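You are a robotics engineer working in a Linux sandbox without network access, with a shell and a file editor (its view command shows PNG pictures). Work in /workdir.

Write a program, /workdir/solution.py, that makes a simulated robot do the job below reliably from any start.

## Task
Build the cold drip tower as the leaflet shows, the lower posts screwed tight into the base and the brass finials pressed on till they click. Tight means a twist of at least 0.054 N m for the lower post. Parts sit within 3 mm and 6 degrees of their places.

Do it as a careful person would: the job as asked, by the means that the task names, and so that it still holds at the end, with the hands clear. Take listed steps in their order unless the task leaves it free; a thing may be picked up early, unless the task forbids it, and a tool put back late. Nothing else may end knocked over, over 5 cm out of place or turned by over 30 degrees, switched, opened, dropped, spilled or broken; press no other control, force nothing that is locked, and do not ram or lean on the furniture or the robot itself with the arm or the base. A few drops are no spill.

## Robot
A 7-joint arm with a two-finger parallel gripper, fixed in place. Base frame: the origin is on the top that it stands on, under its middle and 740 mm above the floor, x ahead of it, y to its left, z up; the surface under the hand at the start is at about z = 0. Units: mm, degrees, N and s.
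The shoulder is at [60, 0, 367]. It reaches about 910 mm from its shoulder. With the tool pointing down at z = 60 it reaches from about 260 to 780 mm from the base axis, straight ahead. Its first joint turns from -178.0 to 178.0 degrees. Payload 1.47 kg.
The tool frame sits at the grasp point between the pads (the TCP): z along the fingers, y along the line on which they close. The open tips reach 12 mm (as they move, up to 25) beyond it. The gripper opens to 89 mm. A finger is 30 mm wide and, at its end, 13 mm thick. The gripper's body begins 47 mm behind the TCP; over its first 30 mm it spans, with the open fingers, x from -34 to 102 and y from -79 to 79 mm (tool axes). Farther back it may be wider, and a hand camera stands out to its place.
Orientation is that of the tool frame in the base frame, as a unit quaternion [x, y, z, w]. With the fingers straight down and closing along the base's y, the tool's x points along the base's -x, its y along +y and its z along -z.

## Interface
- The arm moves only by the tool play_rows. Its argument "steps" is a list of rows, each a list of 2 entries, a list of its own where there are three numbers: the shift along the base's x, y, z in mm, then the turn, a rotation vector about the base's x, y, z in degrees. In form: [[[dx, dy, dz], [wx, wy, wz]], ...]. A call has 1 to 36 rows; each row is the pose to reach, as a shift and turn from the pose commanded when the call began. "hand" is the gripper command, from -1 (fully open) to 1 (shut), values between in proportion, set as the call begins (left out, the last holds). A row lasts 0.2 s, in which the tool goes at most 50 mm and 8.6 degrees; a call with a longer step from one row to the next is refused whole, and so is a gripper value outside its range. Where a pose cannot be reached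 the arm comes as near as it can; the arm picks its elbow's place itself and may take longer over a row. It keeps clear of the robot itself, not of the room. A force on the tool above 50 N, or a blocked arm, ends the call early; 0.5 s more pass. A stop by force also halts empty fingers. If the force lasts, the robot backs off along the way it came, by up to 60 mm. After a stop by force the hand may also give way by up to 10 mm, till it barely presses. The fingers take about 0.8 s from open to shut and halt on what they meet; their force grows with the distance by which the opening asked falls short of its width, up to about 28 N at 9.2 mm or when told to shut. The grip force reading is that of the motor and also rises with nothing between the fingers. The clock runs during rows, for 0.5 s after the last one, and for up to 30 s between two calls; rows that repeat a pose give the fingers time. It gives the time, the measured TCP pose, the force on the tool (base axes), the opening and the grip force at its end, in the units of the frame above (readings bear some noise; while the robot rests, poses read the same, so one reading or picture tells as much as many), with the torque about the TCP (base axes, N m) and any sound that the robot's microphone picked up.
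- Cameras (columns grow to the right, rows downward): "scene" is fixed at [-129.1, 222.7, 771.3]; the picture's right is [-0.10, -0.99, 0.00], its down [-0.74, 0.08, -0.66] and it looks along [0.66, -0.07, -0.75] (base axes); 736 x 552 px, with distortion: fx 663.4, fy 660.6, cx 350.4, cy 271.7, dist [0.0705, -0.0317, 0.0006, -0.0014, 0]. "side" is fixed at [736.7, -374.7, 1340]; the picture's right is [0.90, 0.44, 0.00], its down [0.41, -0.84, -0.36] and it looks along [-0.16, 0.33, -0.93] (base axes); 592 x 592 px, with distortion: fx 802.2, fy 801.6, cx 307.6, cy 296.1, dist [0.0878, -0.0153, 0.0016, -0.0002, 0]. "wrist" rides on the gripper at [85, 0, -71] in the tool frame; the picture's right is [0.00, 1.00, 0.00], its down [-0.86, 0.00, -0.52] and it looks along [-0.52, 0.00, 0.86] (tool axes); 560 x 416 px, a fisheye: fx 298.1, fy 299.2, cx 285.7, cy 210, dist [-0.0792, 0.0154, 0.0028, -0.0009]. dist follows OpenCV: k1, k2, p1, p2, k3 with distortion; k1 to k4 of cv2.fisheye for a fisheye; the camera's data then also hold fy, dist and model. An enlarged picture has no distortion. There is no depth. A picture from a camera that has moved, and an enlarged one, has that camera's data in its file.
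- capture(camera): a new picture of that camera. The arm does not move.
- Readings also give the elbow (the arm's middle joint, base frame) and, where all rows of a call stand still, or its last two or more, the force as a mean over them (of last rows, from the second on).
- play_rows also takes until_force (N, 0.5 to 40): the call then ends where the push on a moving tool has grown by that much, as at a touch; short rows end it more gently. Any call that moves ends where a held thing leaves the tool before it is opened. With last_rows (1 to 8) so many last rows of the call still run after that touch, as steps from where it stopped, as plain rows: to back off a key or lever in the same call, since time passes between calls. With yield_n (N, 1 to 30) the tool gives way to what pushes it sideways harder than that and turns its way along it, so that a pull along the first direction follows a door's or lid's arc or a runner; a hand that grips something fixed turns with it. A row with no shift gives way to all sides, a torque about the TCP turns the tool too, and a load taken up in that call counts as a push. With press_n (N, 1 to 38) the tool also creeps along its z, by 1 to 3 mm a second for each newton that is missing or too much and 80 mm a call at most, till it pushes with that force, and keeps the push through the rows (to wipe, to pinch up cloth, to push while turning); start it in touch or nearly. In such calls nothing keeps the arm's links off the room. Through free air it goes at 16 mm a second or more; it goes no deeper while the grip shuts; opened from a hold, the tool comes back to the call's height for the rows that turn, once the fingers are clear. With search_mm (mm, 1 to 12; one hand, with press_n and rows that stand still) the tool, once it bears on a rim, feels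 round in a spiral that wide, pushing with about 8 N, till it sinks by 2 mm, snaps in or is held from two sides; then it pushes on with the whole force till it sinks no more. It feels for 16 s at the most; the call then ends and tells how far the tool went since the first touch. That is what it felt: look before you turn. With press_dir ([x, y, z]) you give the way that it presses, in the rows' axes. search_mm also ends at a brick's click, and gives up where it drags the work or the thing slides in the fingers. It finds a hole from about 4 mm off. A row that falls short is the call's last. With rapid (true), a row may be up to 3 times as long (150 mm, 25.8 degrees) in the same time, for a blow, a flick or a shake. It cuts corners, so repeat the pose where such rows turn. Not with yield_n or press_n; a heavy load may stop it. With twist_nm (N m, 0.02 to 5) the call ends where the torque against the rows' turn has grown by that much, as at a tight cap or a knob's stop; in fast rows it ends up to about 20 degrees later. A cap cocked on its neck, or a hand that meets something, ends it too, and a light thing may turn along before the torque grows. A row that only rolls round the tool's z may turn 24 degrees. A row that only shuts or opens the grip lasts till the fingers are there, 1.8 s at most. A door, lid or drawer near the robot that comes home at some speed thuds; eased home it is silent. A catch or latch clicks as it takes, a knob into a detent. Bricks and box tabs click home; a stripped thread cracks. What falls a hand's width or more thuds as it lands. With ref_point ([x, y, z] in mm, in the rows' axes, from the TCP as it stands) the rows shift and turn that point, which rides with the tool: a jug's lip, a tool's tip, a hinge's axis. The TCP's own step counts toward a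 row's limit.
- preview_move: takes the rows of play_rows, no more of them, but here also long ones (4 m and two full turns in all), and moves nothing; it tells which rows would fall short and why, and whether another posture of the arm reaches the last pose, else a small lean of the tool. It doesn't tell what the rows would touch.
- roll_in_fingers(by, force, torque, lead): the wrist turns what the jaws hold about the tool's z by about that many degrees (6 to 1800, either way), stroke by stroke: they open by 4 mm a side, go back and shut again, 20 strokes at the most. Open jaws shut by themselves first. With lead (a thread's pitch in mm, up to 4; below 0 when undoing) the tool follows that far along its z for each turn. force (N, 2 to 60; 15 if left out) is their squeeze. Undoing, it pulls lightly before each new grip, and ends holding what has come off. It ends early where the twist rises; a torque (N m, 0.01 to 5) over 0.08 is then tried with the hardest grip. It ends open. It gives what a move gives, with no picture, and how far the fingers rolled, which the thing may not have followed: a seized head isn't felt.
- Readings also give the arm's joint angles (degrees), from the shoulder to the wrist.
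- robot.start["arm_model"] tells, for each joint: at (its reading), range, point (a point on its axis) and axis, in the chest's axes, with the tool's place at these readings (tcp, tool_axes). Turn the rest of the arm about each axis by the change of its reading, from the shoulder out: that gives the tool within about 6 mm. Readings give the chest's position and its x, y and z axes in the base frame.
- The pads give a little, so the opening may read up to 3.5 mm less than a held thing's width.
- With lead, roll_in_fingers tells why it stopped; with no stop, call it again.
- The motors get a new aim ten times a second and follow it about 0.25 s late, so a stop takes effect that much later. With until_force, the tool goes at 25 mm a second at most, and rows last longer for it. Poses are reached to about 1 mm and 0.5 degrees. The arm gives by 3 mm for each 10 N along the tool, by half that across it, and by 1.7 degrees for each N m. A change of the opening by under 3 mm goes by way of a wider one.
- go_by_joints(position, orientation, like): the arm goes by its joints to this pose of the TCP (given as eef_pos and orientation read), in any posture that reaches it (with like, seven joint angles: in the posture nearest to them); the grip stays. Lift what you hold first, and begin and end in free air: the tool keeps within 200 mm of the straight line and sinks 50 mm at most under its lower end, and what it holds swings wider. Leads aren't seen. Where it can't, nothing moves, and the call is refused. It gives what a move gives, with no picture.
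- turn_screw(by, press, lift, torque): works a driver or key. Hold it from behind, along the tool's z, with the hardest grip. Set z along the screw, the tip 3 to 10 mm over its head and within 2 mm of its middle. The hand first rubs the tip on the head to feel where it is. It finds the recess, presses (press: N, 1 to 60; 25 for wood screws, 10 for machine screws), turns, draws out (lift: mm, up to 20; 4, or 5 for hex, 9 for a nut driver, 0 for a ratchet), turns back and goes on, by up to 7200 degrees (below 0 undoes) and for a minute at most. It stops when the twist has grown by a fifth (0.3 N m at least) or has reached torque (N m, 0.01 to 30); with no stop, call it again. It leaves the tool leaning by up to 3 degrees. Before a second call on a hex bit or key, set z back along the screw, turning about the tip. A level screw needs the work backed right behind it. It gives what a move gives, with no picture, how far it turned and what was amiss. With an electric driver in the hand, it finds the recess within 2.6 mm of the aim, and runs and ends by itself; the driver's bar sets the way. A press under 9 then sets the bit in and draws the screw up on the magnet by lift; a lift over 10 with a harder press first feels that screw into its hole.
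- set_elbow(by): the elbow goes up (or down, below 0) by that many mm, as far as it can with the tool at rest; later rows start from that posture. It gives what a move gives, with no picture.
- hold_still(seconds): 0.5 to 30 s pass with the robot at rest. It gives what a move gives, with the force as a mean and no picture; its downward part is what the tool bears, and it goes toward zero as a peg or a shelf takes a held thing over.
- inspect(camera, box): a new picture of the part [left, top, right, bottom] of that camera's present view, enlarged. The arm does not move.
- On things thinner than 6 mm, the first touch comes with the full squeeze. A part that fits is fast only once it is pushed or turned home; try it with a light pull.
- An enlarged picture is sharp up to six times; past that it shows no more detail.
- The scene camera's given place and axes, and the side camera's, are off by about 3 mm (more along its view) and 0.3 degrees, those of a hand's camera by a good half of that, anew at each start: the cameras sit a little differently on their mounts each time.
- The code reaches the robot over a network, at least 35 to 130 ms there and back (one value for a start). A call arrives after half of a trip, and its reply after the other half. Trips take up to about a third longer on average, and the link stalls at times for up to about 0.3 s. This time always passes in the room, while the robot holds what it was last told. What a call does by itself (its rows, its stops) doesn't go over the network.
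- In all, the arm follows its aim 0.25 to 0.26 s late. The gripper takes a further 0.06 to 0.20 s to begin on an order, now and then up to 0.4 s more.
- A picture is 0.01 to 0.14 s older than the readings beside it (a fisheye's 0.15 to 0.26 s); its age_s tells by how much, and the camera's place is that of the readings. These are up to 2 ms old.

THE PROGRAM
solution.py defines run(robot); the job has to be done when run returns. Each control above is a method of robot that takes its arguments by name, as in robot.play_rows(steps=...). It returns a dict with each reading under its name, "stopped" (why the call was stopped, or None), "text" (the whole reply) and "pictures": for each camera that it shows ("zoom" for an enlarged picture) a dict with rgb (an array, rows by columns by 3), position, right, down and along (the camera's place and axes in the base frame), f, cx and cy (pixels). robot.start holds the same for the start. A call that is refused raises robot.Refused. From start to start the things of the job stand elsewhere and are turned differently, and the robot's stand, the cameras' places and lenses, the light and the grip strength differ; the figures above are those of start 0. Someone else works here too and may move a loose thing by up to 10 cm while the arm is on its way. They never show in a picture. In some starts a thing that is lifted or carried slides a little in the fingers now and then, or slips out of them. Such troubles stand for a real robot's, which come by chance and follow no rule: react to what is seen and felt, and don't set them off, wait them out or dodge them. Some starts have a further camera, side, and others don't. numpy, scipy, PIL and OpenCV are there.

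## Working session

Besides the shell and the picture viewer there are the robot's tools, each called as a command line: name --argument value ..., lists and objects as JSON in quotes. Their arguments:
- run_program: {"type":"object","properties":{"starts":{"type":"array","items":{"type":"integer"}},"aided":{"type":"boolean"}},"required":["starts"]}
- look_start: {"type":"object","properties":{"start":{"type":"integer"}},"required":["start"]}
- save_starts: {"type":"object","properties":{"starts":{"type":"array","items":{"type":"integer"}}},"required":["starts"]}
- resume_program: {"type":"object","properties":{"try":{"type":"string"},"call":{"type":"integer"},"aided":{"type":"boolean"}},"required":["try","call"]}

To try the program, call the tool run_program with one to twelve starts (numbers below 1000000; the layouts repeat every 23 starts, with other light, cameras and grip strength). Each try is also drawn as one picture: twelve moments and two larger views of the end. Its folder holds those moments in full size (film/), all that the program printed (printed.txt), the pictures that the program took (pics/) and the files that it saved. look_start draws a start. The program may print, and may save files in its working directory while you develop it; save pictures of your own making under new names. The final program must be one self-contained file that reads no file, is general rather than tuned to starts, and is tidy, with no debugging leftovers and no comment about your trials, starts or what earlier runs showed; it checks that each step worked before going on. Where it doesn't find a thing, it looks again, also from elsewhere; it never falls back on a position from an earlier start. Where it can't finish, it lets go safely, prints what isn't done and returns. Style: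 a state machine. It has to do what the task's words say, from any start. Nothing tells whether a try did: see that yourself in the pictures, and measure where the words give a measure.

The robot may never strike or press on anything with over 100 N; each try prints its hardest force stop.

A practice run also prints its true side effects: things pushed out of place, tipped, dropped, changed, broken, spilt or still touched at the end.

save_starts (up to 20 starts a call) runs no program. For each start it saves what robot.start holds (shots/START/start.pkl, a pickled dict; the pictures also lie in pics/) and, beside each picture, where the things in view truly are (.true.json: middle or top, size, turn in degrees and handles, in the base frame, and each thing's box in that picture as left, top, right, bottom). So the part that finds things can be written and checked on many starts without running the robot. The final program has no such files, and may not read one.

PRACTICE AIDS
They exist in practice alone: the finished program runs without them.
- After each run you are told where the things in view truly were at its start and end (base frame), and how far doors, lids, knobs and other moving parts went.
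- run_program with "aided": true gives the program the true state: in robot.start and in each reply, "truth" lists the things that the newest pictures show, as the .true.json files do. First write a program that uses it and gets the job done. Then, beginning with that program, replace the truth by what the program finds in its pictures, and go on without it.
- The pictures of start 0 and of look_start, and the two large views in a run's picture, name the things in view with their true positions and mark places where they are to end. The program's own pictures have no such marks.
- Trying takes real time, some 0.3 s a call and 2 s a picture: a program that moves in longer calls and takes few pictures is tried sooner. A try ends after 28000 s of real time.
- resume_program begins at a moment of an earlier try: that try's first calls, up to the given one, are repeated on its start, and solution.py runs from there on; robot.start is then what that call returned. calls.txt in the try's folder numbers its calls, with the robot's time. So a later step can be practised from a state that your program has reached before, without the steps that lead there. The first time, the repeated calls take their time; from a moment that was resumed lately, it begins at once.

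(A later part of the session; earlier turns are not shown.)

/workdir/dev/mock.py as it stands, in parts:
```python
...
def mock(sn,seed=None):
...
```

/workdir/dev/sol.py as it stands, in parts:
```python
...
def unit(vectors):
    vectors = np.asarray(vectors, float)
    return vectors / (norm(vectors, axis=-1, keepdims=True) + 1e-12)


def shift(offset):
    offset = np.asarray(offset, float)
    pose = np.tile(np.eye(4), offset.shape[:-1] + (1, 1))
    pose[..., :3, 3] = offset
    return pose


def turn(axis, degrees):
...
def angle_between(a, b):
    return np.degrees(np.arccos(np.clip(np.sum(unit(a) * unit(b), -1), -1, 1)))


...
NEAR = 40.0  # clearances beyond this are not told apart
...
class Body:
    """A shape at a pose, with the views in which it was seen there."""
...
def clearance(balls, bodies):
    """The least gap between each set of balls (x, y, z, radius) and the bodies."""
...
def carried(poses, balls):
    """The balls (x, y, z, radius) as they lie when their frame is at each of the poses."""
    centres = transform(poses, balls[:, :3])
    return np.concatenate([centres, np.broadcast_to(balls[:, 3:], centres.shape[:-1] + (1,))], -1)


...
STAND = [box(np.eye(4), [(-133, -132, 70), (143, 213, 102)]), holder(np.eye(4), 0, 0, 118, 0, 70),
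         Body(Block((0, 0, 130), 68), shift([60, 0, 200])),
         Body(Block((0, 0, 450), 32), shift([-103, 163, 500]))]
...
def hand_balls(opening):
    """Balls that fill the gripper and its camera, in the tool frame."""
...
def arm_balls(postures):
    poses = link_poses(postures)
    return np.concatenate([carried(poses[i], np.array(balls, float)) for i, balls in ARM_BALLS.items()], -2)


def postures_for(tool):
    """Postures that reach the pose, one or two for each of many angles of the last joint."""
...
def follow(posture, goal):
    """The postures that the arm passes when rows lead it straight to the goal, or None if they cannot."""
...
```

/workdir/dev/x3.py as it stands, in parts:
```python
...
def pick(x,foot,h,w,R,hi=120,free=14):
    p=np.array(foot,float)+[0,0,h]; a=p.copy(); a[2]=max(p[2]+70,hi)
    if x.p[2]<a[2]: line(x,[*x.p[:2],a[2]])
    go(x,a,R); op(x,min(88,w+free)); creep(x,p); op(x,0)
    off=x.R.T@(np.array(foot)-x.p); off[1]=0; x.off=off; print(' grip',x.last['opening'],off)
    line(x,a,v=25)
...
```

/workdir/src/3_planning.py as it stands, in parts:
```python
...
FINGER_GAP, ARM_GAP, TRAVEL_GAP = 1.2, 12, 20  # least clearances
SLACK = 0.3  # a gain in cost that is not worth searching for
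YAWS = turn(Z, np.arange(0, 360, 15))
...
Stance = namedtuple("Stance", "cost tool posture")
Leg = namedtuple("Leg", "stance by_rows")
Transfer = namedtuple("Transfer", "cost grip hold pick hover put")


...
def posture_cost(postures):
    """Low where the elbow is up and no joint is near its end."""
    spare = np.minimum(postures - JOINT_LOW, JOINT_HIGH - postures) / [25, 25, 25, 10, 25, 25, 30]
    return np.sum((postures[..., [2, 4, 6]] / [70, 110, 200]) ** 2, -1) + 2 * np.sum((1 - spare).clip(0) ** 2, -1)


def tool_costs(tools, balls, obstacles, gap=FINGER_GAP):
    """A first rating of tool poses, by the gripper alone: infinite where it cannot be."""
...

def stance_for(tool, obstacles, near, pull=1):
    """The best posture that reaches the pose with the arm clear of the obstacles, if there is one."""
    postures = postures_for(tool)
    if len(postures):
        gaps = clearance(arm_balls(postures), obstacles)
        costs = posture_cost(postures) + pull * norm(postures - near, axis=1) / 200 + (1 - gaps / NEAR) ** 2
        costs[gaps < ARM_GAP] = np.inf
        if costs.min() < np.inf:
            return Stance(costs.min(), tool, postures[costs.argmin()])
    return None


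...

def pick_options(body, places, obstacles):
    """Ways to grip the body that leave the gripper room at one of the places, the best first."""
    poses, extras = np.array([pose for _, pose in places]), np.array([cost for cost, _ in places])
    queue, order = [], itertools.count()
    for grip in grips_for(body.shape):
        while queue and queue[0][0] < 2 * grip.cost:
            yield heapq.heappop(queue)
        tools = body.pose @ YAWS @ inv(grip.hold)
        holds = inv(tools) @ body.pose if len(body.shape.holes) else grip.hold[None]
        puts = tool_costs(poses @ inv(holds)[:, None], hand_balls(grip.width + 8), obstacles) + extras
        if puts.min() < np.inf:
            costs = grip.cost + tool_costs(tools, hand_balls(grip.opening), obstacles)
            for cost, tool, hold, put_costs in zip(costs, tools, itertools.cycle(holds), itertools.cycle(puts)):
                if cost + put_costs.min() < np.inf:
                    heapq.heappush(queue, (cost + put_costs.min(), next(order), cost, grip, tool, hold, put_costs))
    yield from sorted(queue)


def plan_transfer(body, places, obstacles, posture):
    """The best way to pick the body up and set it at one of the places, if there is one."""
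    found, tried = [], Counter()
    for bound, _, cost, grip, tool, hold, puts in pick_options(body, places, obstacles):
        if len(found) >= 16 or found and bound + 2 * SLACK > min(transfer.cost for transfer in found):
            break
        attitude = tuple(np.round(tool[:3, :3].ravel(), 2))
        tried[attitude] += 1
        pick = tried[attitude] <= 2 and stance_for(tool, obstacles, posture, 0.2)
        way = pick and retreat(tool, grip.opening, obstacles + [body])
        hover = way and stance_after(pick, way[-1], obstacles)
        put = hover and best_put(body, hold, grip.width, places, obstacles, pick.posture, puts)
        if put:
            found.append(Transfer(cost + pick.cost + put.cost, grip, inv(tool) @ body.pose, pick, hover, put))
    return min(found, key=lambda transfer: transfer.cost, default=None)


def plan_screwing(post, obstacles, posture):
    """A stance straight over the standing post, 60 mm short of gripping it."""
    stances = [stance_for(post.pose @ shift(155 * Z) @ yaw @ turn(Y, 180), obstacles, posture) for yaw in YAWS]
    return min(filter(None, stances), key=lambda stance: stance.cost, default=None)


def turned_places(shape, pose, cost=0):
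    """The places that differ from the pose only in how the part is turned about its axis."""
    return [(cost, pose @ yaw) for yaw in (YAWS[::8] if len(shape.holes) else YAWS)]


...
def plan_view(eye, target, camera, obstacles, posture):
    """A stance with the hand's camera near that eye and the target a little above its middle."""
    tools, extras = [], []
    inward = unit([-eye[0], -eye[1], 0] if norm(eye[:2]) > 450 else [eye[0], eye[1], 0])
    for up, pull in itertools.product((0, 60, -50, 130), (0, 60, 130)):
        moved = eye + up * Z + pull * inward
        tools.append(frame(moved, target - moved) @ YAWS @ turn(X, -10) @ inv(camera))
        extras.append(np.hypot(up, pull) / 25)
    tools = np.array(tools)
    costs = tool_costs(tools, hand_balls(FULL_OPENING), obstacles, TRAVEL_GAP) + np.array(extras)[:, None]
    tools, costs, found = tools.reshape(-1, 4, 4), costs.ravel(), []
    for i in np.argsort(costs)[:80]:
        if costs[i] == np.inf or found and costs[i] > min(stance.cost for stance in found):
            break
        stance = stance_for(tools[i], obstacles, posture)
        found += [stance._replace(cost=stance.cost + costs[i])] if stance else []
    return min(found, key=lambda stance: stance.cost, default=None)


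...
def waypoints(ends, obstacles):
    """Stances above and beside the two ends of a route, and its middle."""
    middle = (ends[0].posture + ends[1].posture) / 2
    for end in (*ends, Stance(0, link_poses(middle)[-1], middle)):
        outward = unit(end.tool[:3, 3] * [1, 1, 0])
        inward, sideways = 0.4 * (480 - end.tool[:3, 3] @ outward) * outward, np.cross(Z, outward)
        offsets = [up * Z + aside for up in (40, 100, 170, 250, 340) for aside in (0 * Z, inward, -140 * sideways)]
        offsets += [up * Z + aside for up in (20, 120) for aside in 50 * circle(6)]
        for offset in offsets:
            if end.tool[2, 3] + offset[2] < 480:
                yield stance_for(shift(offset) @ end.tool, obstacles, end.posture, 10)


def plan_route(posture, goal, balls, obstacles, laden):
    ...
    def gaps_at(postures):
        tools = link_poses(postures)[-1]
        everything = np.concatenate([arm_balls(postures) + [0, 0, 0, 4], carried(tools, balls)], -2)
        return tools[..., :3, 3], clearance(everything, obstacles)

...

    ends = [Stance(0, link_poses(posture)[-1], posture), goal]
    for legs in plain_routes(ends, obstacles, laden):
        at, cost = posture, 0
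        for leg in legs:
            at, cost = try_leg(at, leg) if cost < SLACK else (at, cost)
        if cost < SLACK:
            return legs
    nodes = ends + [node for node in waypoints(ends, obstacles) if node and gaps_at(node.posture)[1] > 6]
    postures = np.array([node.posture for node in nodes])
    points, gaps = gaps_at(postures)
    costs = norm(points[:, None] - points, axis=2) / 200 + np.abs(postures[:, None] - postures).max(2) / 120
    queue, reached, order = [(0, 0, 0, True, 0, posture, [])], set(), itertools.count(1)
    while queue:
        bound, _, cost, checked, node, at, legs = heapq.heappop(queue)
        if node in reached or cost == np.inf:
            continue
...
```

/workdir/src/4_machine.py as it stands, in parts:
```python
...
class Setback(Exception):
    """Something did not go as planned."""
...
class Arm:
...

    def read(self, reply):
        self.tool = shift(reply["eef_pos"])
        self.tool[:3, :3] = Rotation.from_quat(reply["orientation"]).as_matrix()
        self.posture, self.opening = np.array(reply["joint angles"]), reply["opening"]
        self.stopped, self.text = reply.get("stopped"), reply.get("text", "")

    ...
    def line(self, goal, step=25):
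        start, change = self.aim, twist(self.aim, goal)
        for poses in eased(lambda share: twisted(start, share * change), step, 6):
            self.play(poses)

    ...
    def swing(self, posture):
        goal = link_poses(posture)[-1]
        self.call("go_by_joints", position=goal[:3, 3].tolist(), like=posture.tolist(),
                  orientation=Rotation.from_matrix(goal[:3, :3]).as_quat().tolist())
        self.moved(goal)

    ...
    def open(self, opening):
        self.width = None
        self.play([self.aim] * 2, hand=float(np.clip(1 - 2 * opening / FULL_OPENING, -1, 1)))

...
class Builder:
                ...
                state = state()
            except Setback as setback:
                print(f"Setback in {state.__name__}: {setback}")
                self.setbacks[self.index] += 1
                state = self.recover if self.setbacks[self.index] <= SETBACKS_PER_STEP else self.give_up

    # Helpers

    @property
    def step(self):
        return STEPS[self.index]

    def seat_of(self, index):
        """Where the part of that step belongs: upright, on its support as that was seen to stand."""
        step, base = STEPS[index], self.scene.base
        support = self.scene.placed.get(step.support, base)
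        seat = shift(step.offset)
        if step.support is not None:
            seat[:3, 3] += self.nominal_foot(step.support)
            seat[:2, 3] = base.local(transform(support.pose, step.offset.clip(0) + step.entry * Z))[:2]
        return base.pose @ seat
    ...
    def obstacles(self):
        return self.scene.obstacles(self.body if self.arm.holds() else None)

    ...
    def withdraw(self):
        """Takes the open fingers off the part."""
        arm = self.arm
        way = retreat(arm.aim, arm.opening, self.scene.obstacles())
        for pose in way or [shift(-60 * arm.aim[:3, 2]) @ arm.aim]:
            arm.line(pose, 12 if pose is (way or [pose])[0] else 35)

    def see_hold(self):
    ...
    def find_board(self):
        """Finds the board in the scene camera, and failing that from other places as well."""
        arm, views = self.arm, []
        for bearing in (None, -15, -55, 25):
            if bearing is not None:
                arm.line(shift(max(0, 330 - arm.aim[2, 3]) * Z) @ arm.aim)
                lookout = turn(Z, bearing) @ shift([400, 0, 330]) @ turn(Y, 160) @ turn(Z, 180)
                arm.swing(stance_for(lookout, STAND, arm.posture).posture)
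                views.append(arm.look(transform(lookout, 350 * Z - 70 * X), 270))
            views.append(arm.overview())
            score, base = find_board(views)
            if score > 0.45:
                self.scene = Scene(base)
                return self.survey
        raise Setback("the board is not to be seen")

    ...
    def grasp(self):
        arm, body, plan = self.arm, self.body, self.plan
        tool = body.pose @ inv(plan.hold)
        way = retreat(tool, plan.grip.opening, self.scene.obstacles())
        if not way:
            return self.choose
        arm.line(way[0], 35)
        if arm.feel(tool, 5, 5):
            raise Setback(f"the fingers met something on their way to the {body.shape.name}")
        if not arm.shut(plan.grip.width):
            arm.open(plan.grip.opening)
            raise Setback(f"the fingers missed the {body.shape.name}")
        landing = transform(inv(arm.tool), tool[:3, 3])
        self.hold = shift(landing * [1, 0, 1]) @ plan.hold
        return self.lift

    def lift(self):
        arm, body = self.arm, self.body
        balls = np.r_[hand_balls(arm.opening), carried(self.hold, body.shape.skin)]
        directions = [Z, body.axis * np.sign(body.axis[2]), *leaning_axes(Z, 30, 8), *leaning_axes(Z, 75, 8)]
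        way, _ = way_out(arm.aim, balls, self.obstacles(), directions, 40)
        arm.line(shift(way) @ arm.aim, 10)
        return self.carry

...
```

```bash
cd /workdir; cat dev/harness.py dev/mock.py dev/data.py dev/build.sh; ls; ls tmp | head -80
```

```text
# ---- development harness ----
import pickle as _pk, time as _tm, traceback as _tb, os as _os
cv2.setNumThreads(1)
_LOG = None
def log(*a):
    print(*a, file=_LOG, flush=True)
class _Proxy:
    def __init__(s, robot):
        s.r, s.start, s.Refused, s.n, s.tag, s.t, s.truth = robot, robot.start, robot.Refused, 0, '', 0, None
        s.last = robot.start
    def __getattr__(s, name):
        def f(**k):
            t = _tm.time(); r = getattr(s.r, name)(**k); s.n += 1; r0 = r
            if 'eef_pos' in r: s.last = r
            else: r = dict(s.last, **r)
            s.t = r['time_s']
            extra = [l for l in r['text'].split('\n') if l.strip() and not l.startswith(('time_s', 'eef_pos', 'orient', 'ft_force', 'torque', 'opening', 'gripper_f', 'joint', 'elbow', 'chest', 'stops so', 'mean force'))]
            kk = {a: (len(b) if a == 'steps' else b) for a, b in k.items() if a not in ('position', 'orientation', 'like', 'camera')}
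            if name != 'hold_still':
                log('  ', s.n, '%.0f' % r['time_s'], name, kk, r['eef_pos'], 'o', r['opening'], 'F', r['ft_force'], 'q', np.round(r['joint angles']).astype(int).tolist(), ' ; '.join(extra)[:200] if name != 'inspect' else '')
            if name == 'inspect':
                p = dict(r['pictures']['zoom']); p['rgb'] = cv2.imencode('.png', p['rgb'])[1]
                _pk.dump(dict(pic=p, state={a: r[a] for a in ('eef_pos', 'orientation', 'opening', 'joint angles')}, truth=r.get('truth')), open('%03d_%s.pkl' % (s.n, s.tag), 'wb'))
            return r0
        return f
def _spy(name):
    fn = globals()[name]
    def f(*a, **k):
        t = _tm.process_time(); first = a[0]; before = first.pose if isinstance(first, Body) else a[1]
        r = fn(*a, **k)
        if name == 'find_held':
            b = r.body; log('   @', name, b.shape.name, '%.2f' % r.score, twist(inv(a[2]) @ before, inv(a[2]) @ b.pose).round(1), '%.1fs' % (_tm.process_time() - t))
            _pk.dump((b.shape.name, before, b.pose, _P.n), open('%03d_held.dat' % _P.n, 'wb'))
        else:
            V = a[1] if isinstance(a[1], list) else [a[1]]
            log('   @', name, first.shape.name, r, '%.2f' % edge_score(first, V, a[2]), twist(before, first.pose).round(1), first.centre.round(1))
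            _pk.dump((first.shape.name, before, first.pose, _P.n, [(b.shape.name, b.pose) for b in a[2] if isinstance(b.shape, Shape) and b.shape.name != 'holder']), open('%03d_%s.dat' % (_P.n, name), 'wb'))
        return r
    globals()[name] = f
def _dump(b):
    sc = b.scene
    return dict(base=sc.base.pose, leaflet=sc.leaflet.pose, cloth=[(c.shape.rounding, c.pose) for c in sc.cloth], loose=[(x.shape.name, x.pose) for x in sc.loose],
                placed={i: x.pose for i, x in sc.placed.items()}, mount=b.arm.lens.mount, colour=b.arm.lens.board_colour, posture=b.arm.posture, camera=b.arm.camera, index=b.index)
class Stop(Exception): pass
def run(robot):
    global _LOG, _P
    _LOG = open('log.txt', 'w'); np.set_printoptions(precision=2, suppress=True, linewidth=200); t0 = _tm.time()
    _P = _Proxy(robot)
    for n in ('still_there', 'find_held', 'is_seated'): _spy(n)
    def wrap(name):
        fn = getattr(Builder, name)
        def f(self):
            _P.tag = name; c = _tm.process_time()
            log(name, self.index, self.index is not None and self.step.shape.name, 'real %.0f' % (_tm.time() - t0))
            if name in ('choose', 'review'): _pk.dump(_dump(self), open('%03d_scene.dat' % _P.n, 'wb'))
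            if name == STOP_AT: raise Stop
            try: r = fn(self)
            except Setback as e:
                log('SETBACK', name, e); raise
            if name in ('survey', 'search'): log('   @ found', [(x.shape.name, x.centre.round().tolist(), round(angle_between(x.axis, Z))) for x in self.scene.loose], 'missing', [x.name for x in self.missing()], 'mount', twist(np.eye(4), self.arm.lens.mount), 'base', twist(np.eye(4), self.scene.base.pose))
            if name in ('choose', 'make_way') and r.__name__ == 'approach': p = self.plan; log('   @ plan', self.body.shape.name, self.body.centre.round(), 'lean', p.grip.lean, 'hold', p.hold[:3, 3].round(), 'cost %.1f' % p.cost, 'cpu %.1f' % (_tm.process_time() - c))
            return r
        f.__name__ = name; setattr(Builder, name, f)
    src = open(__file__).read() if '__file__' in globals() and _os.path.exists(__file__) else ''
    for n in STATES: wrap(n)
    try: HOOK(_P)
    except Stop: pass
    except Exception: log(_tb.format_exc()); print(_tb.format_exc()[-200:])
    print('sim %.0f real %.0f cpu %.0f' % (_P.t, _tm.time() - t0, _tm.process_time()))
STATES = 'find_board survey choose make_way approach grasp lift carry seat press screw release verify set_down search recover review finish give_up'.split()
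STOP_AT = None
def HOOK(robot): Builder(robot).run()
"""kinematic mock: python dev/mock.py [-v] starts"""
import sys; sys.path.insert(0,'/workdir/dev')
from data import *
import sol
VERB='-v' in sys.argv
class Fake:
    class Refused(Exception): pass
    def __init__(s,st):
        s.q=np.array(st['joint angles'],float); s.T=link_poses(s.q)[-1]; s.o=88.9; s.t=0; s.calls=0; s.pics=0; s.swings=0; s.worst={}
        s.start=dict(st); s.start.update(s.reply())
    def reply(s,stopped=None,text=''):
        return {'eef_pos':s.T[:3,3],'orientation':Rotation.from_matrix(s.T[:3,:3]).as_quat(),'joint angles':s.q,'opening':s.o,'stopped':stopped,'text':text,'ft_force':[0,0,0],'torque':[0,0,0]}
    def check(s,Q,kind):
        b=s.b; tools=link_poses(Q)[-1]; held=b.arm.holds()
        obs=b.scene.obstacles(b.body if held or s.state in('grasp','screw','release','set_down') else None)
        g={'arm':clearance(arm_balls(Q),obs).min(),'hand':clearance(carried(tools,hand_balls(s.o)),obs).min()}
        if held and b.hold is not None and s.state=='carry': g['part']=clearance(carried(tools@b.hold,b.body.shape.skin),obs).min()
        for k,v in g.items():
            if v<{'arm':8,'hand':.5,'part':2}[k]: print('    ! %s gap %.1f in %s %s'%(k,v,s.state,kind))
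        if not in_range(Q).all(): print('    ! joint range in',s.state,Q[~in_range(Q)][0].round())
    def play_rows(s,steps,hand=None,until_force=None,**k):
        s.calls+=1; assert len(steps)<=36; S=np.array(steps); d=np.diff(np.r_[np.zeros((1,2,3)),S],axis=0)
        assert norm(d[:,0],axis=1).max()<=50 and norm(d[:,1],axis=1).max()<=8.6,(norm(d,axis=2).max(0))
        P=[twisted(s.T,x.ravel()) for x in S]; stopped=None; text=''; b=s.b
        if hand is not None: s.o=b.plan.grip.width if hand==1 else (1-hand)/2*88.9
        if until_force and b.arm.holds() and s.state in('seat','set_down','press'):
            z=b.place[2,3]; keep=[p for p in P if (p@b.hold)[2,3]>=z-.01]
            if len(keep)<len(P): p=P[len(keep)]; P=keep+[shift((z-(p@b.hold)[2,3])*Z)@p]; stopped='the force on the tool changed by as much as was asked'; text='heard: snap'
        Q=[s.q]
        for p in P:
            f=follow(Q[-1],p)
            if f is None: Q=None; break
            Q.append(f[-1])
        Q=Q and np.array(Q)
        if Q is None: print('    ! unreachable rows in',s.state); return s.reply('the arm was blocked')
        s.check(Q,'rows'); s.q,s.T=Q[-1],P[-1]; s.t+=.2*len(P)+.6
        return s.reply(stopped,text)
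    def go_by_joints(s,position,orientation,like):
        s.calls+=1; q=np.array(like); s.check(np.linspace(s.q,q,80),'joints'); s.t+=1+np.abs(q-s.q).max()/50
        if s.b.arm.holds(): s.swings+=1; print('    ~ swing with load',s.b.body.shape.name,s.q.round(),q.round(),s.T[:3,3].round(),np.round(position))
        s.q=q; s.T=link_poses(q)[-1]; return s.reply()
    def roll_in_fingers(s,**k): s.o=22.7; s.t+=40; return s.reply(text='rose to the torque')
    def hold_still(s,**k): return s.reply()
def mock(sn,seed=None):
    sc,C,W,T,d=redo(sn); sc.loose=[Body(BYNAME[n],p) for n,p in pickle.load(open(f'/workdir/tmp/w{sn}.pkl','rb'))]
    st=pickle.load(open(f'/workdir/shots/{sn}/start.pkl','rb')); r=Fake(st); r.start=st; b=Builder(r); r.b=b; b.scene=sc
    r.q=np.array(d['posture'],float); r.T=link_poses(r.q)[-1]; b.arm.read(r.reply()); b.arm.aim=r.T
    def look(*a,**k): r.pics+=1; r.t+=1
    b.arm.look=look; b.take_stock=lambda *a,**k:None
    sol.still_there=lambda *a,**k:True; sol.is_seated=lambda *a,**k:True; sol.find_held=lambda shape,e,*a,**k:Match(1,Body(shape,e))
    if '-r' in sys.argv:
        tr=b.arm.travel
        def travel(route,*a): print('      route',r.state,r.q.round().astype(int).tolist(),[('R' if m else 'J',q.posture.round().astype(int).tolist(),q.tool[:3,3].round().astype(int).tolist()) for q,m in route]); tr(route,*a)
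        b.arm.travel=travel
    state=b.choose; t0=time.process_time(); n=0; line=''
    while state:
        r.state=state.__name__; t=time.process_time()
        try: nxt=state()
        except Setback as e:
            print('    SETBACK',r.state,b.step.shape.name,e); n+=1; b.setbacks[b.index]+=1; nxt=b.recover if n<4 and '-s' not in sys.argv else None
        if r.state in('choose','make_way') and nxt and nxt.__name__=='approach':
            p=b.plan; msg='%s%s L%d c%.1f'%('ASIDE ' if b.aside else '',b.body.shape.name[:4],p.grip.lean,p.cost); line+=msg+'; '
            if VERB: print(msg,'hold',p.hold[:3,3].round(),'tilt %.0f/%.0f'%(angle_between(p.pick.tool[:3,2],-Z),angle_between(p.put.tool[:3,2],-Z)),p.pick.posture.round(),p.put.posture.round(),'%.1fs'%(time.process_time()-t))
        state=nxt
    mock.b=b
    print(sn,line,'| placed',len(sc.placed),'sim %.0f calls %d pics %d cpu %.0f'%(r.t,r.calls,r.pics,time.process_time()-t0),flush=True)
if __name__=='__main__':
    for a in sys.argv[1:]:
        if a[0]!='-': mock(int(a))
import sys,glob,pickle,time; sys.path.insert(0,'/workdir/dev')
from sol import *
from geo import load,tile,start
np.set_printoptions(precision=2,suppress=True,linewidth=170)
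NAMES={'upper post':UPPER,'lower post':LOWER,'wide holed shelf':WIDE,'narrow holed shelf':NARROW,'small glass carafe':CARAFE,'grounds glass':GROUNDS,'ceramic filter':FILTER,'drip spreader':SPREADER,'brass drip valve':VALVE,'water glass':WATER,'walnut tower lid':LID,'brass finial':FINIAL,'drip tower base':BASE}
def toolof(st):
    T=shift(st['eef_pos']); T[:3,:3]=Rotation.from_quat(st['orientation']).as_matrix(); return T
def viewof(d,lens): return View(d['pic'],lens,toolof(d['state']),d['state']['opening'])
OLD={int(r.split('start')[1]):r for r in glob.glob('/workdir/runs/009*')+glob.glob('/workdir/runs/010*')}
def old(s):
    D=[load(f'{OLD[s]}/sv{i}.pkl') for i in range(6)]; T={}
    for d in D:
        for t in d['truth']: T[(t['name'],round(t['centre'][0]/9),round(t['centre'][1]/9))]=t
    T=list(T.values()); a=[t for t in T if t['name']=='wide holed shelf'][0]['yaw']
    lens=Lens(); V=[viewof(d,lens) for d in D]; B=turn(Z,a)@shift([540,21,12])
    P=transform(B,lattice(np.arange(-370,380,10),np.arange(-90,215,10),[0])[:,:,0])
    lens.board_colour=np.median(np.concatenate([v.at(v.image,P)[v.at(v.free,P)>.99] for v in V]),0)
    return V,B,T
def colour(m): return np.clip(m@np.array([[0,200,255],[30,30,180],[200,200,0],[255,255,255.]]),0,255).astype(np.uint8)
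def draw(v,bodies,k=1,col=(0,0,255)):
    im=cv2.resize(np.clip(v.image[...,::-1],0,255).astype(np.uint8),None,fx=k,fy=k,interpolation=cv2.INTER_CUBIC).copy()
    for b in bodies:
        if v.shows(b)==0: continue
        P,_=b.shape.contour(b.local(v.eye),4*v.pixel_size(b.centre)/k)
        for u in (v.project(transform(b.pose,P))[0]+.5)*k-.5:
            if np.all(np.abs(u)<5000): cv2.circle(im,(int(round(u[0]*16)),int(round(u[1]*16))),10,col,-1,cv2.LINE_AA,4)
    return im
def rd(f):
    d=pickle.load(open(f,'rb'))
    if d['pic']['rgb'].ndim<3: d['pic']['rgb']=cv2.imdecode(d['pic']['rgb'],cv2.IMREAD_COLOR)
    return d
BYNAME={s.name:s for s in NAMES.values()}
def rundir(s,n=None):
    c=[r for r in sorted(glob.glob(f'/workdir/runs/*_start{s}')) if len(glob.glob(r+'/*_survey.pkl'))>=9 and (n is None or int(r.split('/')[-1][:3])==n)]
    return c[-1]
def scene_of(f):
    d=pickle.load(open(f,'rb')); lens=Lens(); lens.mount=d['mount']; lens.board_colour=d['colour']
    leaf=d['leaflet']@shift(-np.array([0,30,(LEAFLET_HEIGHT-5)/2]))
    sc=Scene(Body(BASE,d['base']),leaf,[Body(Block((0,0,0),r),p) for r,p in d['cloth']])
    sc.loose=[Body(BYNAME[n],p) for n,p in d['loose']]; sc.placed={i:Body(STEPS[i].shape,p) for i,p in d['placed'].items()}
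    return sc,lens,d
def survey(s,n=None):
    r=rundir(s,n); sc,lens,d=scene_of(sorted(glob.glob(r+'/*scene.dat'))[0]); sc.loose=[]
    D=[rd(f) for f in sorted(glob.glob(r+'/*_survey.pkl'))[:9]]; V=[viewof(x,lens) for x in D]
    T={}
    for x in D:
        for t in x['truth'] or []: T[(t['name'],round(t['centre'][0]/9),round(t['centre'][1]/9))]=t
    return sc,V[:3],V[3:],list(T.values()),d
def redo(s,n=None):
    """survey with base, leaflet measured afresh by the present code"""
    import os
    sc,C,W,T,d=survey(s,n); lens=C[0].lens; f=f'/workdir/tmp/cache{s}_{rundir(s,n).split("/")[-1][:3]}.pkl'
    if not os.path.exists(f):
        lens.mount=np.eye(4); a=round(twist(np.eye(4),sc.base.pose)[5]/45)*45
        b=measure_base(Scene(Body(BASE,turn(Z,a)@shift([545,18,12]))),C,W); lens.board_colour=board_colour(W,b); L=find_leaflet(W,b); K=find_cloth(W,b,L)
        pickle.dump((b.pose,L,[(c.shape.rounding,c.pose) for c in K],lens.mount,lens.board_colour),open(f,'wb'))
    B,L,K,lens.mount,lens.board_colour=pickle.load(open(f,'rb'))
    return Scene(Body(BASE,B),L,[Body(Block((0,0,0),r),p) for r,p in K]),C,W,T,d
def wire(im,v,b,k=1,col=(0,255,0)):
    S=lattice([-1,1],[-1,1],[-1,1]).reshape(-1,3); P=transform(b.pose,S*b.shape.half)
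    for i in range(8):
        for j in range(i):
            if np.abs(S[i]-S[j]).sum()==2:
                u,z=v.project(np.linspace(P[i],P[j],150))
                for q in u[z>30]*k:
                    if np.all(np.abs(q)<3000): cv2.circle(im,(int(q[0]),int(q[1])),1,col,-1)
    return im
cd /workdir; cat src/[1-4]_*.py > dev/sol.py; cat dev/sol.py dev/harness.py $1 > solution.py
dev
pics
runs
shots
solution.py
src
start0
tmp
a.png
a1.py
b.png
c1.py
c2.py
c3.py
cache0_024.pkl
cache10_024.pkl
cache11_024.pkl
cache17_024.pkl
cache19_024.pkl
cache20_024.pkl
cache2_024.pkl
cache4_024.pkl
cache6_023.pkl
col.npz
col.py
d1.py
d2.py
d3.py
g1.py
g2.py
g3.py
k1.py
leaf.png
m.png
m0.png
m1.png
m2.png
m21.npy
m3.png
mont.py
o1
o2
p1.py
prof
ps.log
r1.py
s1.py
s2.py
s3.py
tr.py
v1.py
v2.py
v3.py
v4.py
v5.py
v6.py
v7.py
v8.py
v9.py
w0.pkl
w10.pkl
w11.pkl
w17.pkl
w19.pkl
w2.pkl
w20.pkl
w4.pkl
w6.pkl
```

```bash
cd /workdir; python - <<'E'
import re
p='src/3_planning.py'; s=open(p).read()
a=s.index('def stance_for('); b=s.index('def pick_options(')
s=s[:a]+'''def stances_for(tool, obstacles, near, pull=1):
    """The few best postures that reach the pose with the arm clear of the obstacles."""
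    postures = postures_for(tool)
    if not len(postures):
        return []
    gaps = clearance(arm_balls(postures), obstacles)
    costs = posture_cost(postures) + pull * norm(postures - near, axis=1) / 200 + (1 - gaps / NEAR) ** 2
    return [Stance(costs[i], tool, postures[i]) for i in np.argsort(costs) if gaps[i] >= ARM_GAP][:4]


def stance_after(stance, goal, obstacles):
    """The stance that the arm comes to when rows lead it straight to the goal, if it stays clear."""
    postures = follow(stance.posture, goal)
    if postures is None or clearance(arm_balls(postures), obstacles).min() < ARM_GAP - 2:
        return None
    return Stance(stance.cost, goal, postures[-1])


def way_out(stance, balls, obstacles, directions, length, gap=FINGER_GAP / 2):
    """The stance that far along the direction which keeps the balls clearest, if any keeps that gap."""
    tools = shift(unit(directions)[:, None] * np.linspace(0, length, 8)[1:, None]) @ stance.tool
    gaps = clearance(carried(tools, balls), obstacles)
    order = np.argsort(0.5 * np.arange(len(tools)) - np.minimum(gaps, 3).sum(1))
    return first(stance_after(stance, tools[i, -1], obstacles) for i in order if gaps[i].min() > gap)


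def retreat(stance, opening, obstacles, gap=FINGER_GAP / 2):
    """Two stances that take the open fingers off a part and on to where the camera sees it, or None."""
    back, balls = -stance.tool[:3, 2], hand_balls(opening)
    near = way_out(stance, balls, obstacles, [back, Z, back + Z], 30, gap)
    far = near and way_out(near, balls, obstacles, [back, back + Z, Z], 70, gap)
    return far and (near, far)


def best_put(body, hold, width, places, obstacles, near, costs=None):
    """The best stance that sets the held body at one of the places, each a (cost, pose)."""
    tools = np.array([pose for _, pose in places]) @ inv(hold)
    if costs is None:
        costs = tool_costs(tools, hand_balls(width + 8), obstacles) + [cost for cost, _ in places]
    found = []
    for i in np.argsort(costs)[:24]:
        if costs[i] == np.inf or found and costs[i] + SLACK > cheapest(found).cost:
            break
        for stance in stances_for(tools[i], obstacles, near):
            if (stance_after(stance, shift(55 * Z) @ tools[i], obstacles)
                    and retreat(stance, width + 8, obstacles + [Body(body.shape, places[i][1])])):
                found.append(stance._replace(cost=stance.cost + costs[i]))
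                break
    return cheapest(found)


'''+s[b:]
a=s.index('def plan_transfer('); b=s.index('def turned_places(')
s=s[:a]+'''def plan_transfer(body, places, obstacles, posture):
    """The best way to pick the body up and set it at one of the places, if there is one."""
    found, tried = [], Counter()
    for bound, _, cost, grip, tool, hold, puts in pick_options(body, places, obstacles):
        if len(found) >= 16 or found and bound + 2 * SLACK > cheapest(found).cost:
            break
        attitude = tuple(np.round(tool[:3, :3].ravel(), 2))
        tried[attitude] += 1
        picks = stances_for(tool, obstacles, posture, 0.2) if tried[attitude] <= 2 else []
        way = first(retreat(pick, grip.opening, obstacles + [body]) for pick in picks)
        put = way and best_put(body, hold, grip.width, places, obstacles, way[0].posture, puts)
        if put:
            near, hover = way
            found.append(Transfer(cost + hover.cost + put.cost, grip, inv(tool) @ body.pose,
                                  near.tool[:3, 3] - tool[:3, 3], hover))
    return cheapest(found)


def plan_screwing(post, obstacles, posture):
    """A stance straight over the standing post, 60 mm short of gripping it."""
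    tools = post.pose @ shift(155 * Z) @ YAWS @ turn(Y, 180)
    return cheapest([stance for tool in tools for stance in stances_for(tool, obstacles, posture)])


'''+s[b:]
s=s.replace('''Transfer = namedtuple("Transfer", "cost grip hold pick hover put")
''','''# The tool comes to the part from the stance hover, and last of all from the offset back.
Transfer = namedtuple("Transfer", "cost grip hold back hover")


def first(options):
    return next(filter(None, options), None)


def cheapest(options):
    return min(options, key=lambda option: option.cost, default=None)
''')
s=s.replace('''found and costs[i] > min(stance.cost for stance in found):
            break
        stance = stance_for(tools[i], obstacles, posture)
        found += [stance._replace(cost=stance.cost + costs[i])] if stance else []
    return min(found, key=lambda stance: stance.cost, default=None)''','''found and costs[i] > cheapest(found).cost:
            break
        found += [stance._replace(cost=stance.cost + costs[i]) for stance in stances_for(tools[i], obstacles, posture)]
    return cheapest(found)''')
s=s.replace("yield stance_for(shift(offset) @ end.tool, obstacles, end.posture, 10)","yield from stances_for(shift(offset) @ end.tool, obstacles, end.posture, 10)[:1]")
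s=s.replace("if node and gaps_at(node.posture)[1] > 6]","if gaps_at(node.posture)[1] > 6]")
s=s.replace("[25, 25, 25, 10, 25, 25, 30]","[25, 25, 25, 7, 25, 25, 30]")
open(p,'w').write(s)

p='src/4_machine.py'; s=open(p).read()
s=s.replace('''    def read(self, reply):''','''    @property
    def stance(self):
        return Stance(0, self.aim, self.posture)

    def read(self, reply):''')
s=s.replace('''        way = retreat(arm.aim, arm.opening, self.scene.obstacles())
        for pose in way or [shift(-60 * arm.aim[:3, 2]) @ arm.aim]:
            arm.line(pose, 12 if pose is (way or [pose])[0] else 35)
''','''        way = retreat(arm.stance, arm.opening, self.scene.obstacles(), -NEAR)
        if not way:
            raise Setback("there is no way to draw the hand back")
        arm.line(way[0].tool, 12)
        arm.line(way[1].tool, 35)
''')
s=s.replace("arm.swing(stance_for(lookout, STAND, arm.posture).posture)","arm.swing(stances_for(lookout, STAND, arm.posture)[0].posture)")
s=s.replace('''        way = retreat(tool, plan.grip.opening, self.scene.obstacles())
        if not way:
            return self.choose
        arm.line(way[0], 35)
''','''        arm.line(shift(plan.back) @ tool, 35)
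''')
s=s.replace('''        way, _ = way_out(arm.aim, balls, self.obstacles(), directions, 40)
        arm.line(shift(way) @ arm.aim, 10)
''','''        lifted = way_out(arm.stance, balls, self.obstacles(), directions, 40, -NEAR)
        if not lifted:
            raise Setback(f"the {body.shape.name} cannot be lifted")
        arm.line(lifted.tool, 10)
''')
open(p,'w').write(s)
p='dev/mock.py'; s=open(p).read()
s=s.replace("""'tilt %.0f/%.0f'%(angle_between(p.pick.tool[:3,2],-Z),angle_between(p.put.tool[:3,2],-Z)),p.pick.posture.round(),p.put.posture.round(),""","""'tilt %.0f'%(angle_between(p.hover.tool[:3,2],-Z)),p.hover.posture.round(),""")
open(p,'w').write(s)
E
sh dev/build.sh; export OMP_NUM_THREADS=1; (timeout 560 python dev/mock.py -s 0 2 4 6 > tmp/o1 2>&1 &) ; timeout 560 python dev/mock.py -s 10 11 20 17 > tmp/o2 2>&1; sleep 20; cat tmp/o1 tmp/o2 | cut -c1-420
```

```text
Still running in the background as job /tmp/bash_jobs.1000/7590ee4b0b55 (pid 5015).
```

```bash
cd /workdir; cat tmp/o1 tmp/o2 | cut -c1-420
```

```text
    ! unreachable rows in release
    SETBACK release narrow shelf the arm was blocked
0 cara L0 c0.4; lowe L0 c0.2; lowe L0 c0.3; lowe L0 c0.6; wide L0 c0.7; grou L0 c0.4; filt L0 c4.0; spre L0 c2.0; uppe L0 c0.2; uppe L0 c0.5; uppe L0 c0.6; narr L45 c4.6;  | placed 11 sim 553 calls 156 pics 35 cpu 76
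    ! hand gap -1.4 in grasp rows
    ! hand gap -1.4 in lift rows
    ! unreachable rows in grasp
    SETBACK grasp finial the arm was blocked
2 cara L0 c0.5; lowe L0 c0.2; lowe L0 c0.3; lowe L0 c0.5; wide L0 c0.8; grou L0 c0.4; filt L0 c4.0; spre L0 c2.0; uppe L0 c0.2; uppe L0 c0.5; uppe L0 c0.6; narr L-45 c4.7; fini L0 c2.7; fini L15 c3.8; fini L-15 c4.2;  | placed 14 sim 619 calls 184 pics 43 cpu 132
The tower is built.
4 cara L0 c0.4; lowe L0 c0.2; lowe L0 c0.3; lowe L0 c0.3; wide L0 c0.7; grou L-75 c4.5; filt L0 c4.0; spre L0 c2.1; uppe L0 c0.2; uppe L0 c0.4; uppe L0 c0.6; narr L45 c4.6; fini L0 c1.9; fini L0 c2.9; fini L-75 c6.2; valv L-60 c6.0; wate L0 c0.7; lid L30 c3.7;  | placed 18 sim 734 calls 236 pics 54 cpu 127
The tower is built.
6 cara L0 c0.4; lowe L0 c0.2; lowe L0 c0.3; lowe L0 c0.3; wide L0 c0.6; grou L0 c0.5; filt L30 c4.2; spre L-15 c4.5; uppe L0 c0.2; uppe L0 c0.4; uppe L0 c0.5; narr L45 c5.4; fini L0 c2.1; fini L0 c2.8; fini L15 c4.1; valv L0 c2.2; wate L0 c0.5; lid L45 c4.9;  | placed 18 sim 730 calls 234 pics 54 cpu 170
The tower is built.
10 cara L0 c0.3; lowe L0 c0.2; lowe L0 c0.3; lowe L0 c0.6; wide L0 c0.7; grou L0 c0.6; filt L0 c3.9; spre L0 c2.0; uppe L0 c0.2; uppe L0 c0.4; uppe L0 c0.6; narr L45 c4.6; fini L0 c1.9; fini L0 c2.6; fini L30 c5.1; valv L-60 c6.0; wate L30 c1.7; lid L0 c2.3;  | placed 18 sim 726 calls 233 pics 54 cpu 196
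The tower is built.
11 cara L0 c0.5; lowe L0 c0.2; lowe L0 c0.3; lowe L0 c0.6; wide L0 c0.6; grou L0 c0.7; filt L30 c4.3; spre L0 c2.2; uppe L0 c0.2; uppe L0 c0.4; uppe L0 c0.5; narr L45 c5.5; fini L0 c2.1; fini L-15 c2.4; fini L-90 c7.7; valv L0 c2.2; wate L0 c0.7; lid L45 c6.8;  | placed 18 sim 738 calls 239 pics 54 cpu 108
    ! unreachable rows in release
    SETBACK release narrow shelf the arm was blocked
20 cara L0 c0.5; lowe L0 c0.2; lowe L0 c0.3; lowe L0 c0.6; wide L0 c0.7; grou L0 c0.5; filt L30 c4.1; spre L0 c2.9; uppe L0 c0.2; uppe L0 c0.5; uppe L0 c0.5; narr L45 c4.5;  | placed 11 sim 553 calls 153 pics 35 cpu 100
```

run_program --starts '[0,11]' --aided true

```text
start 0: the program ran to its end; ended at 2489 s after 1075 calls; force stops 0; side effects: none; picture: runs/025_start0/film.png
truly, at the start (base frame, mm): upper post middle [575.0, 193.0, 62.0], turned 0.0 degrees; upper post middle [625.0, 193.0, 62.0], turned 0.0 degrees; upper post middle [675.0, 193.0, 62.0], turned 0.0 degrees; wide holed shelf middle [250.0, 11.0, 30.0], turned 0.0 degrees; narrow holed shelf middle [830.0, 11.0, 30.0], turned 0.0 degrees; small glass carafe middle [376.0, 5.0, 46.0], turned 178.0 degrees; grounds glass middle [390.0, 83.0, 46.0], turned 0.0 degrees; ceramic filter middle [296.0, 122.0, 34.0], turned 108.0 degrees; drip spreader middle [244.0, 205.0, 23.0], turned 118.0 degrees; brass drip valve middle [535.0, 149.0, 35.0], turned -90.0 degrees; water glass middle [649.0, 267.0, 43.0], turned -93.0 degrees; walnut tower lid middle [845.0, 184.0, 27.0], turned 43.0 degrees; lower post middle [405.0, 193.0, 76.0], turned 0.0 degrees; brass finial middle [361.0, 232.0, 24.0], turned 35.0 degrees; lower post middle [455.0, 193.0, 76.0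], turned 0.0 degrees; brass finial middle [527.0, 227.0, 24.0], turned 116.0 degrees
truly, at the end (base frame, mm): upper post middle [541.0, 79.0, 178.0], turned -29.0 degrees; upper post middle [490.0, -9.0, 178.0], turned -16.0 degrees; upper post middle [591.0, -8.0, 178.0], turned 13.0 degrees; wide holed shelf middle [540.0, 21.0, 124.0], turned 0.0 degrees; narrow holed shelf middle [540.0, 21.0, 212.0], turned 0.0 degrees; small glass carafe middle [541.0, 20.0, 57.0], turned 149.0 degrees; grounds glass middle [540.0, 21.0, 130.0], turned 0.0 degrees; ceramic filter middle [541.0, 22.0, 130.0], turned 111.0 degrees; drip spreader middle [540.0, 21.0, 166.0], turned 44.0 degrees; brass drip valve middle [540.0, 21.0, 209.0], turned -152.0 degrees; water glass middle [540.0, 21.0, 261.0], turned -127.0 degrees; walnut tower lid middle [845.0, 184.0, 27.0], turned 43.0 degrees; lower post middle [591.0, -8.0, 83.0], turned 3.0 degrees; brass finial middle [491.0, -8.0, 228.0], turned 6.0 degrees; lower post middle [490.0, -8.0, 83.0], turned 18.0 degrees; brass finial middle [541.0, 79.0, 228.0], turned 122.0 degrees
Setback in seat: the water glass does not go into its seat
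Setback in seat: the water glass does not go into its seat
Setback in approach: the water glass is not where it was seen
Setback in seat: the water glass does not go into its seat
Setback in seat: the water glass does not go into its seat
Setback in seat: the water glass does not go into its seat
Setback in seat: the water glass does not go into its seat
Setback in seat: the water glass does not go into its seat
Setback in seat: the water glass does not go into its seat
Setback in seat: the water glass does not go into its seat
Setback in seat: the water glass does not go into its seat
Not done: water glass, lid
sim 2489 real 5741 cpu 468

start 11: the program ran to its end; ended at 1213 s after 507 calls; force stops 0; side effects: none; picture: runs/025_start11/film.png
truly, at the start (base frame, mm): upper post middle [543.0, -270.0, 62.0], turned -45.0 degrees; upper post middle [578.0, -305.0, 62.0], turned -45.0 degrees; upper post middle [614.0, -341.0, 62.0], turned -45.0 degrees; wide holed shelf middle [185.0, -169.0, 30.0], turned -45.0 degrees; narrow holed shelf middle [595.0, -579.0, 30.0], turned -45.0 degrees; small glass carafe middle [221.0, -312.0, 46.0], turned -175.0 degrees; grounds glass middle [322.0, -264.0, 44.0], turned 33.0 degrees; ceramic filter middle [595.0, -227.0, 28.0], turned 109.0 degrees; drip spreader middle [285.0, 21.0, 23.0], turned 74.0 degrees; brass drip valve middle [418.0, -548.0, 23.0], turned -144.0 degrees; water glass middle [593.0, -413.0, 55.0], turned -128.0 degrees; walnut tower lid middle [750.0, -476.0, 27.0], turned -20.0 degrees; lower post middle [423.0, -150.0, 76.0], turned -45.0 degrees; brass finial middle [472.0, -448.0, 24.0], turned -41.0 degrees; lower post middle [458.0, -185.0, 76.0], turned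 -45.0 degrees; brass finial middle [438.0, -115.0, 24.0], turned -94.0 degrees
truly, at the end (base frame, mm): upper post middle [438.0, -326.0, 178.0], turned -45.0 degrees; upper post middle [341.0, -351.0, 178.0], turned -60.0 degrees; upper post middle [412.0, -423.0, 178.0], turned -31.0 degrees; wide holed shelf middle [396.0, -367.0, 124.0], turned -45.0 degrees; narrow holed shelf middle [397.0, -367.0, 212.0], turned 75.0 degrees; small glass carafe middle [397.0, -367.0, 57.0], turned -130.0 degrees; grounds glass middle [396.0, -366.0, 130.0], turned 34.0 degrees; ceramic filter middle [396.0, -367.0, 130.0], turned 29.0 degrees; drip spreader middle [396.0, -367.0, 166.0], turned 14.0 degrees; brass drip valve middle [396.0, -368.0, 209.0], turned -131.0 degrees; water glass middle [376.0, -327.0, 245.0], turned -155.0 degrees; walnut tower lid middle [750.0, -476.0, 27.0], turned -20.0 degrees; lower post middle [412.0, -423.0, 83.0], turned -42.0 degrees; brass finial middle [341.0, -351.0, 228.0], turned -28.0 degrees; lower post middle [341.0, -352.0, 83.0], turned -27.0 degrees; brass finial middle [438.0, -326.0, 228.0], turned -138.0 degrees
Setback in seat: the water glass does not go into its seat
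Setback in approach: the water glass is not where it was seen
Setback in approach: go_by_joints was refused: it found no way there; nothing moved
Setback in approach: go_by_joints was refused: it found no way there; nothing moved
Setback in search: go_by_joints was refused: it found no way there; nothing moved
Setback in search: go_by_joints was refused: it found no way there; nothing moved
Setback in search: go_by_joints was refused: it found no way there; nothing moved
Setback in search: go_by_joints was refused: it found no way there; nothing moved
Setback in search: go_by_joints was refused: it found no way there; nothing moved
Setback in search: go_by_joints was refused: it found no way there; nothing moved
Setback in search: go_by_joints was refused: it found no way there; nothing moved
Not done: water glass, lid
sim 1212 real 2213 cpu 241
```

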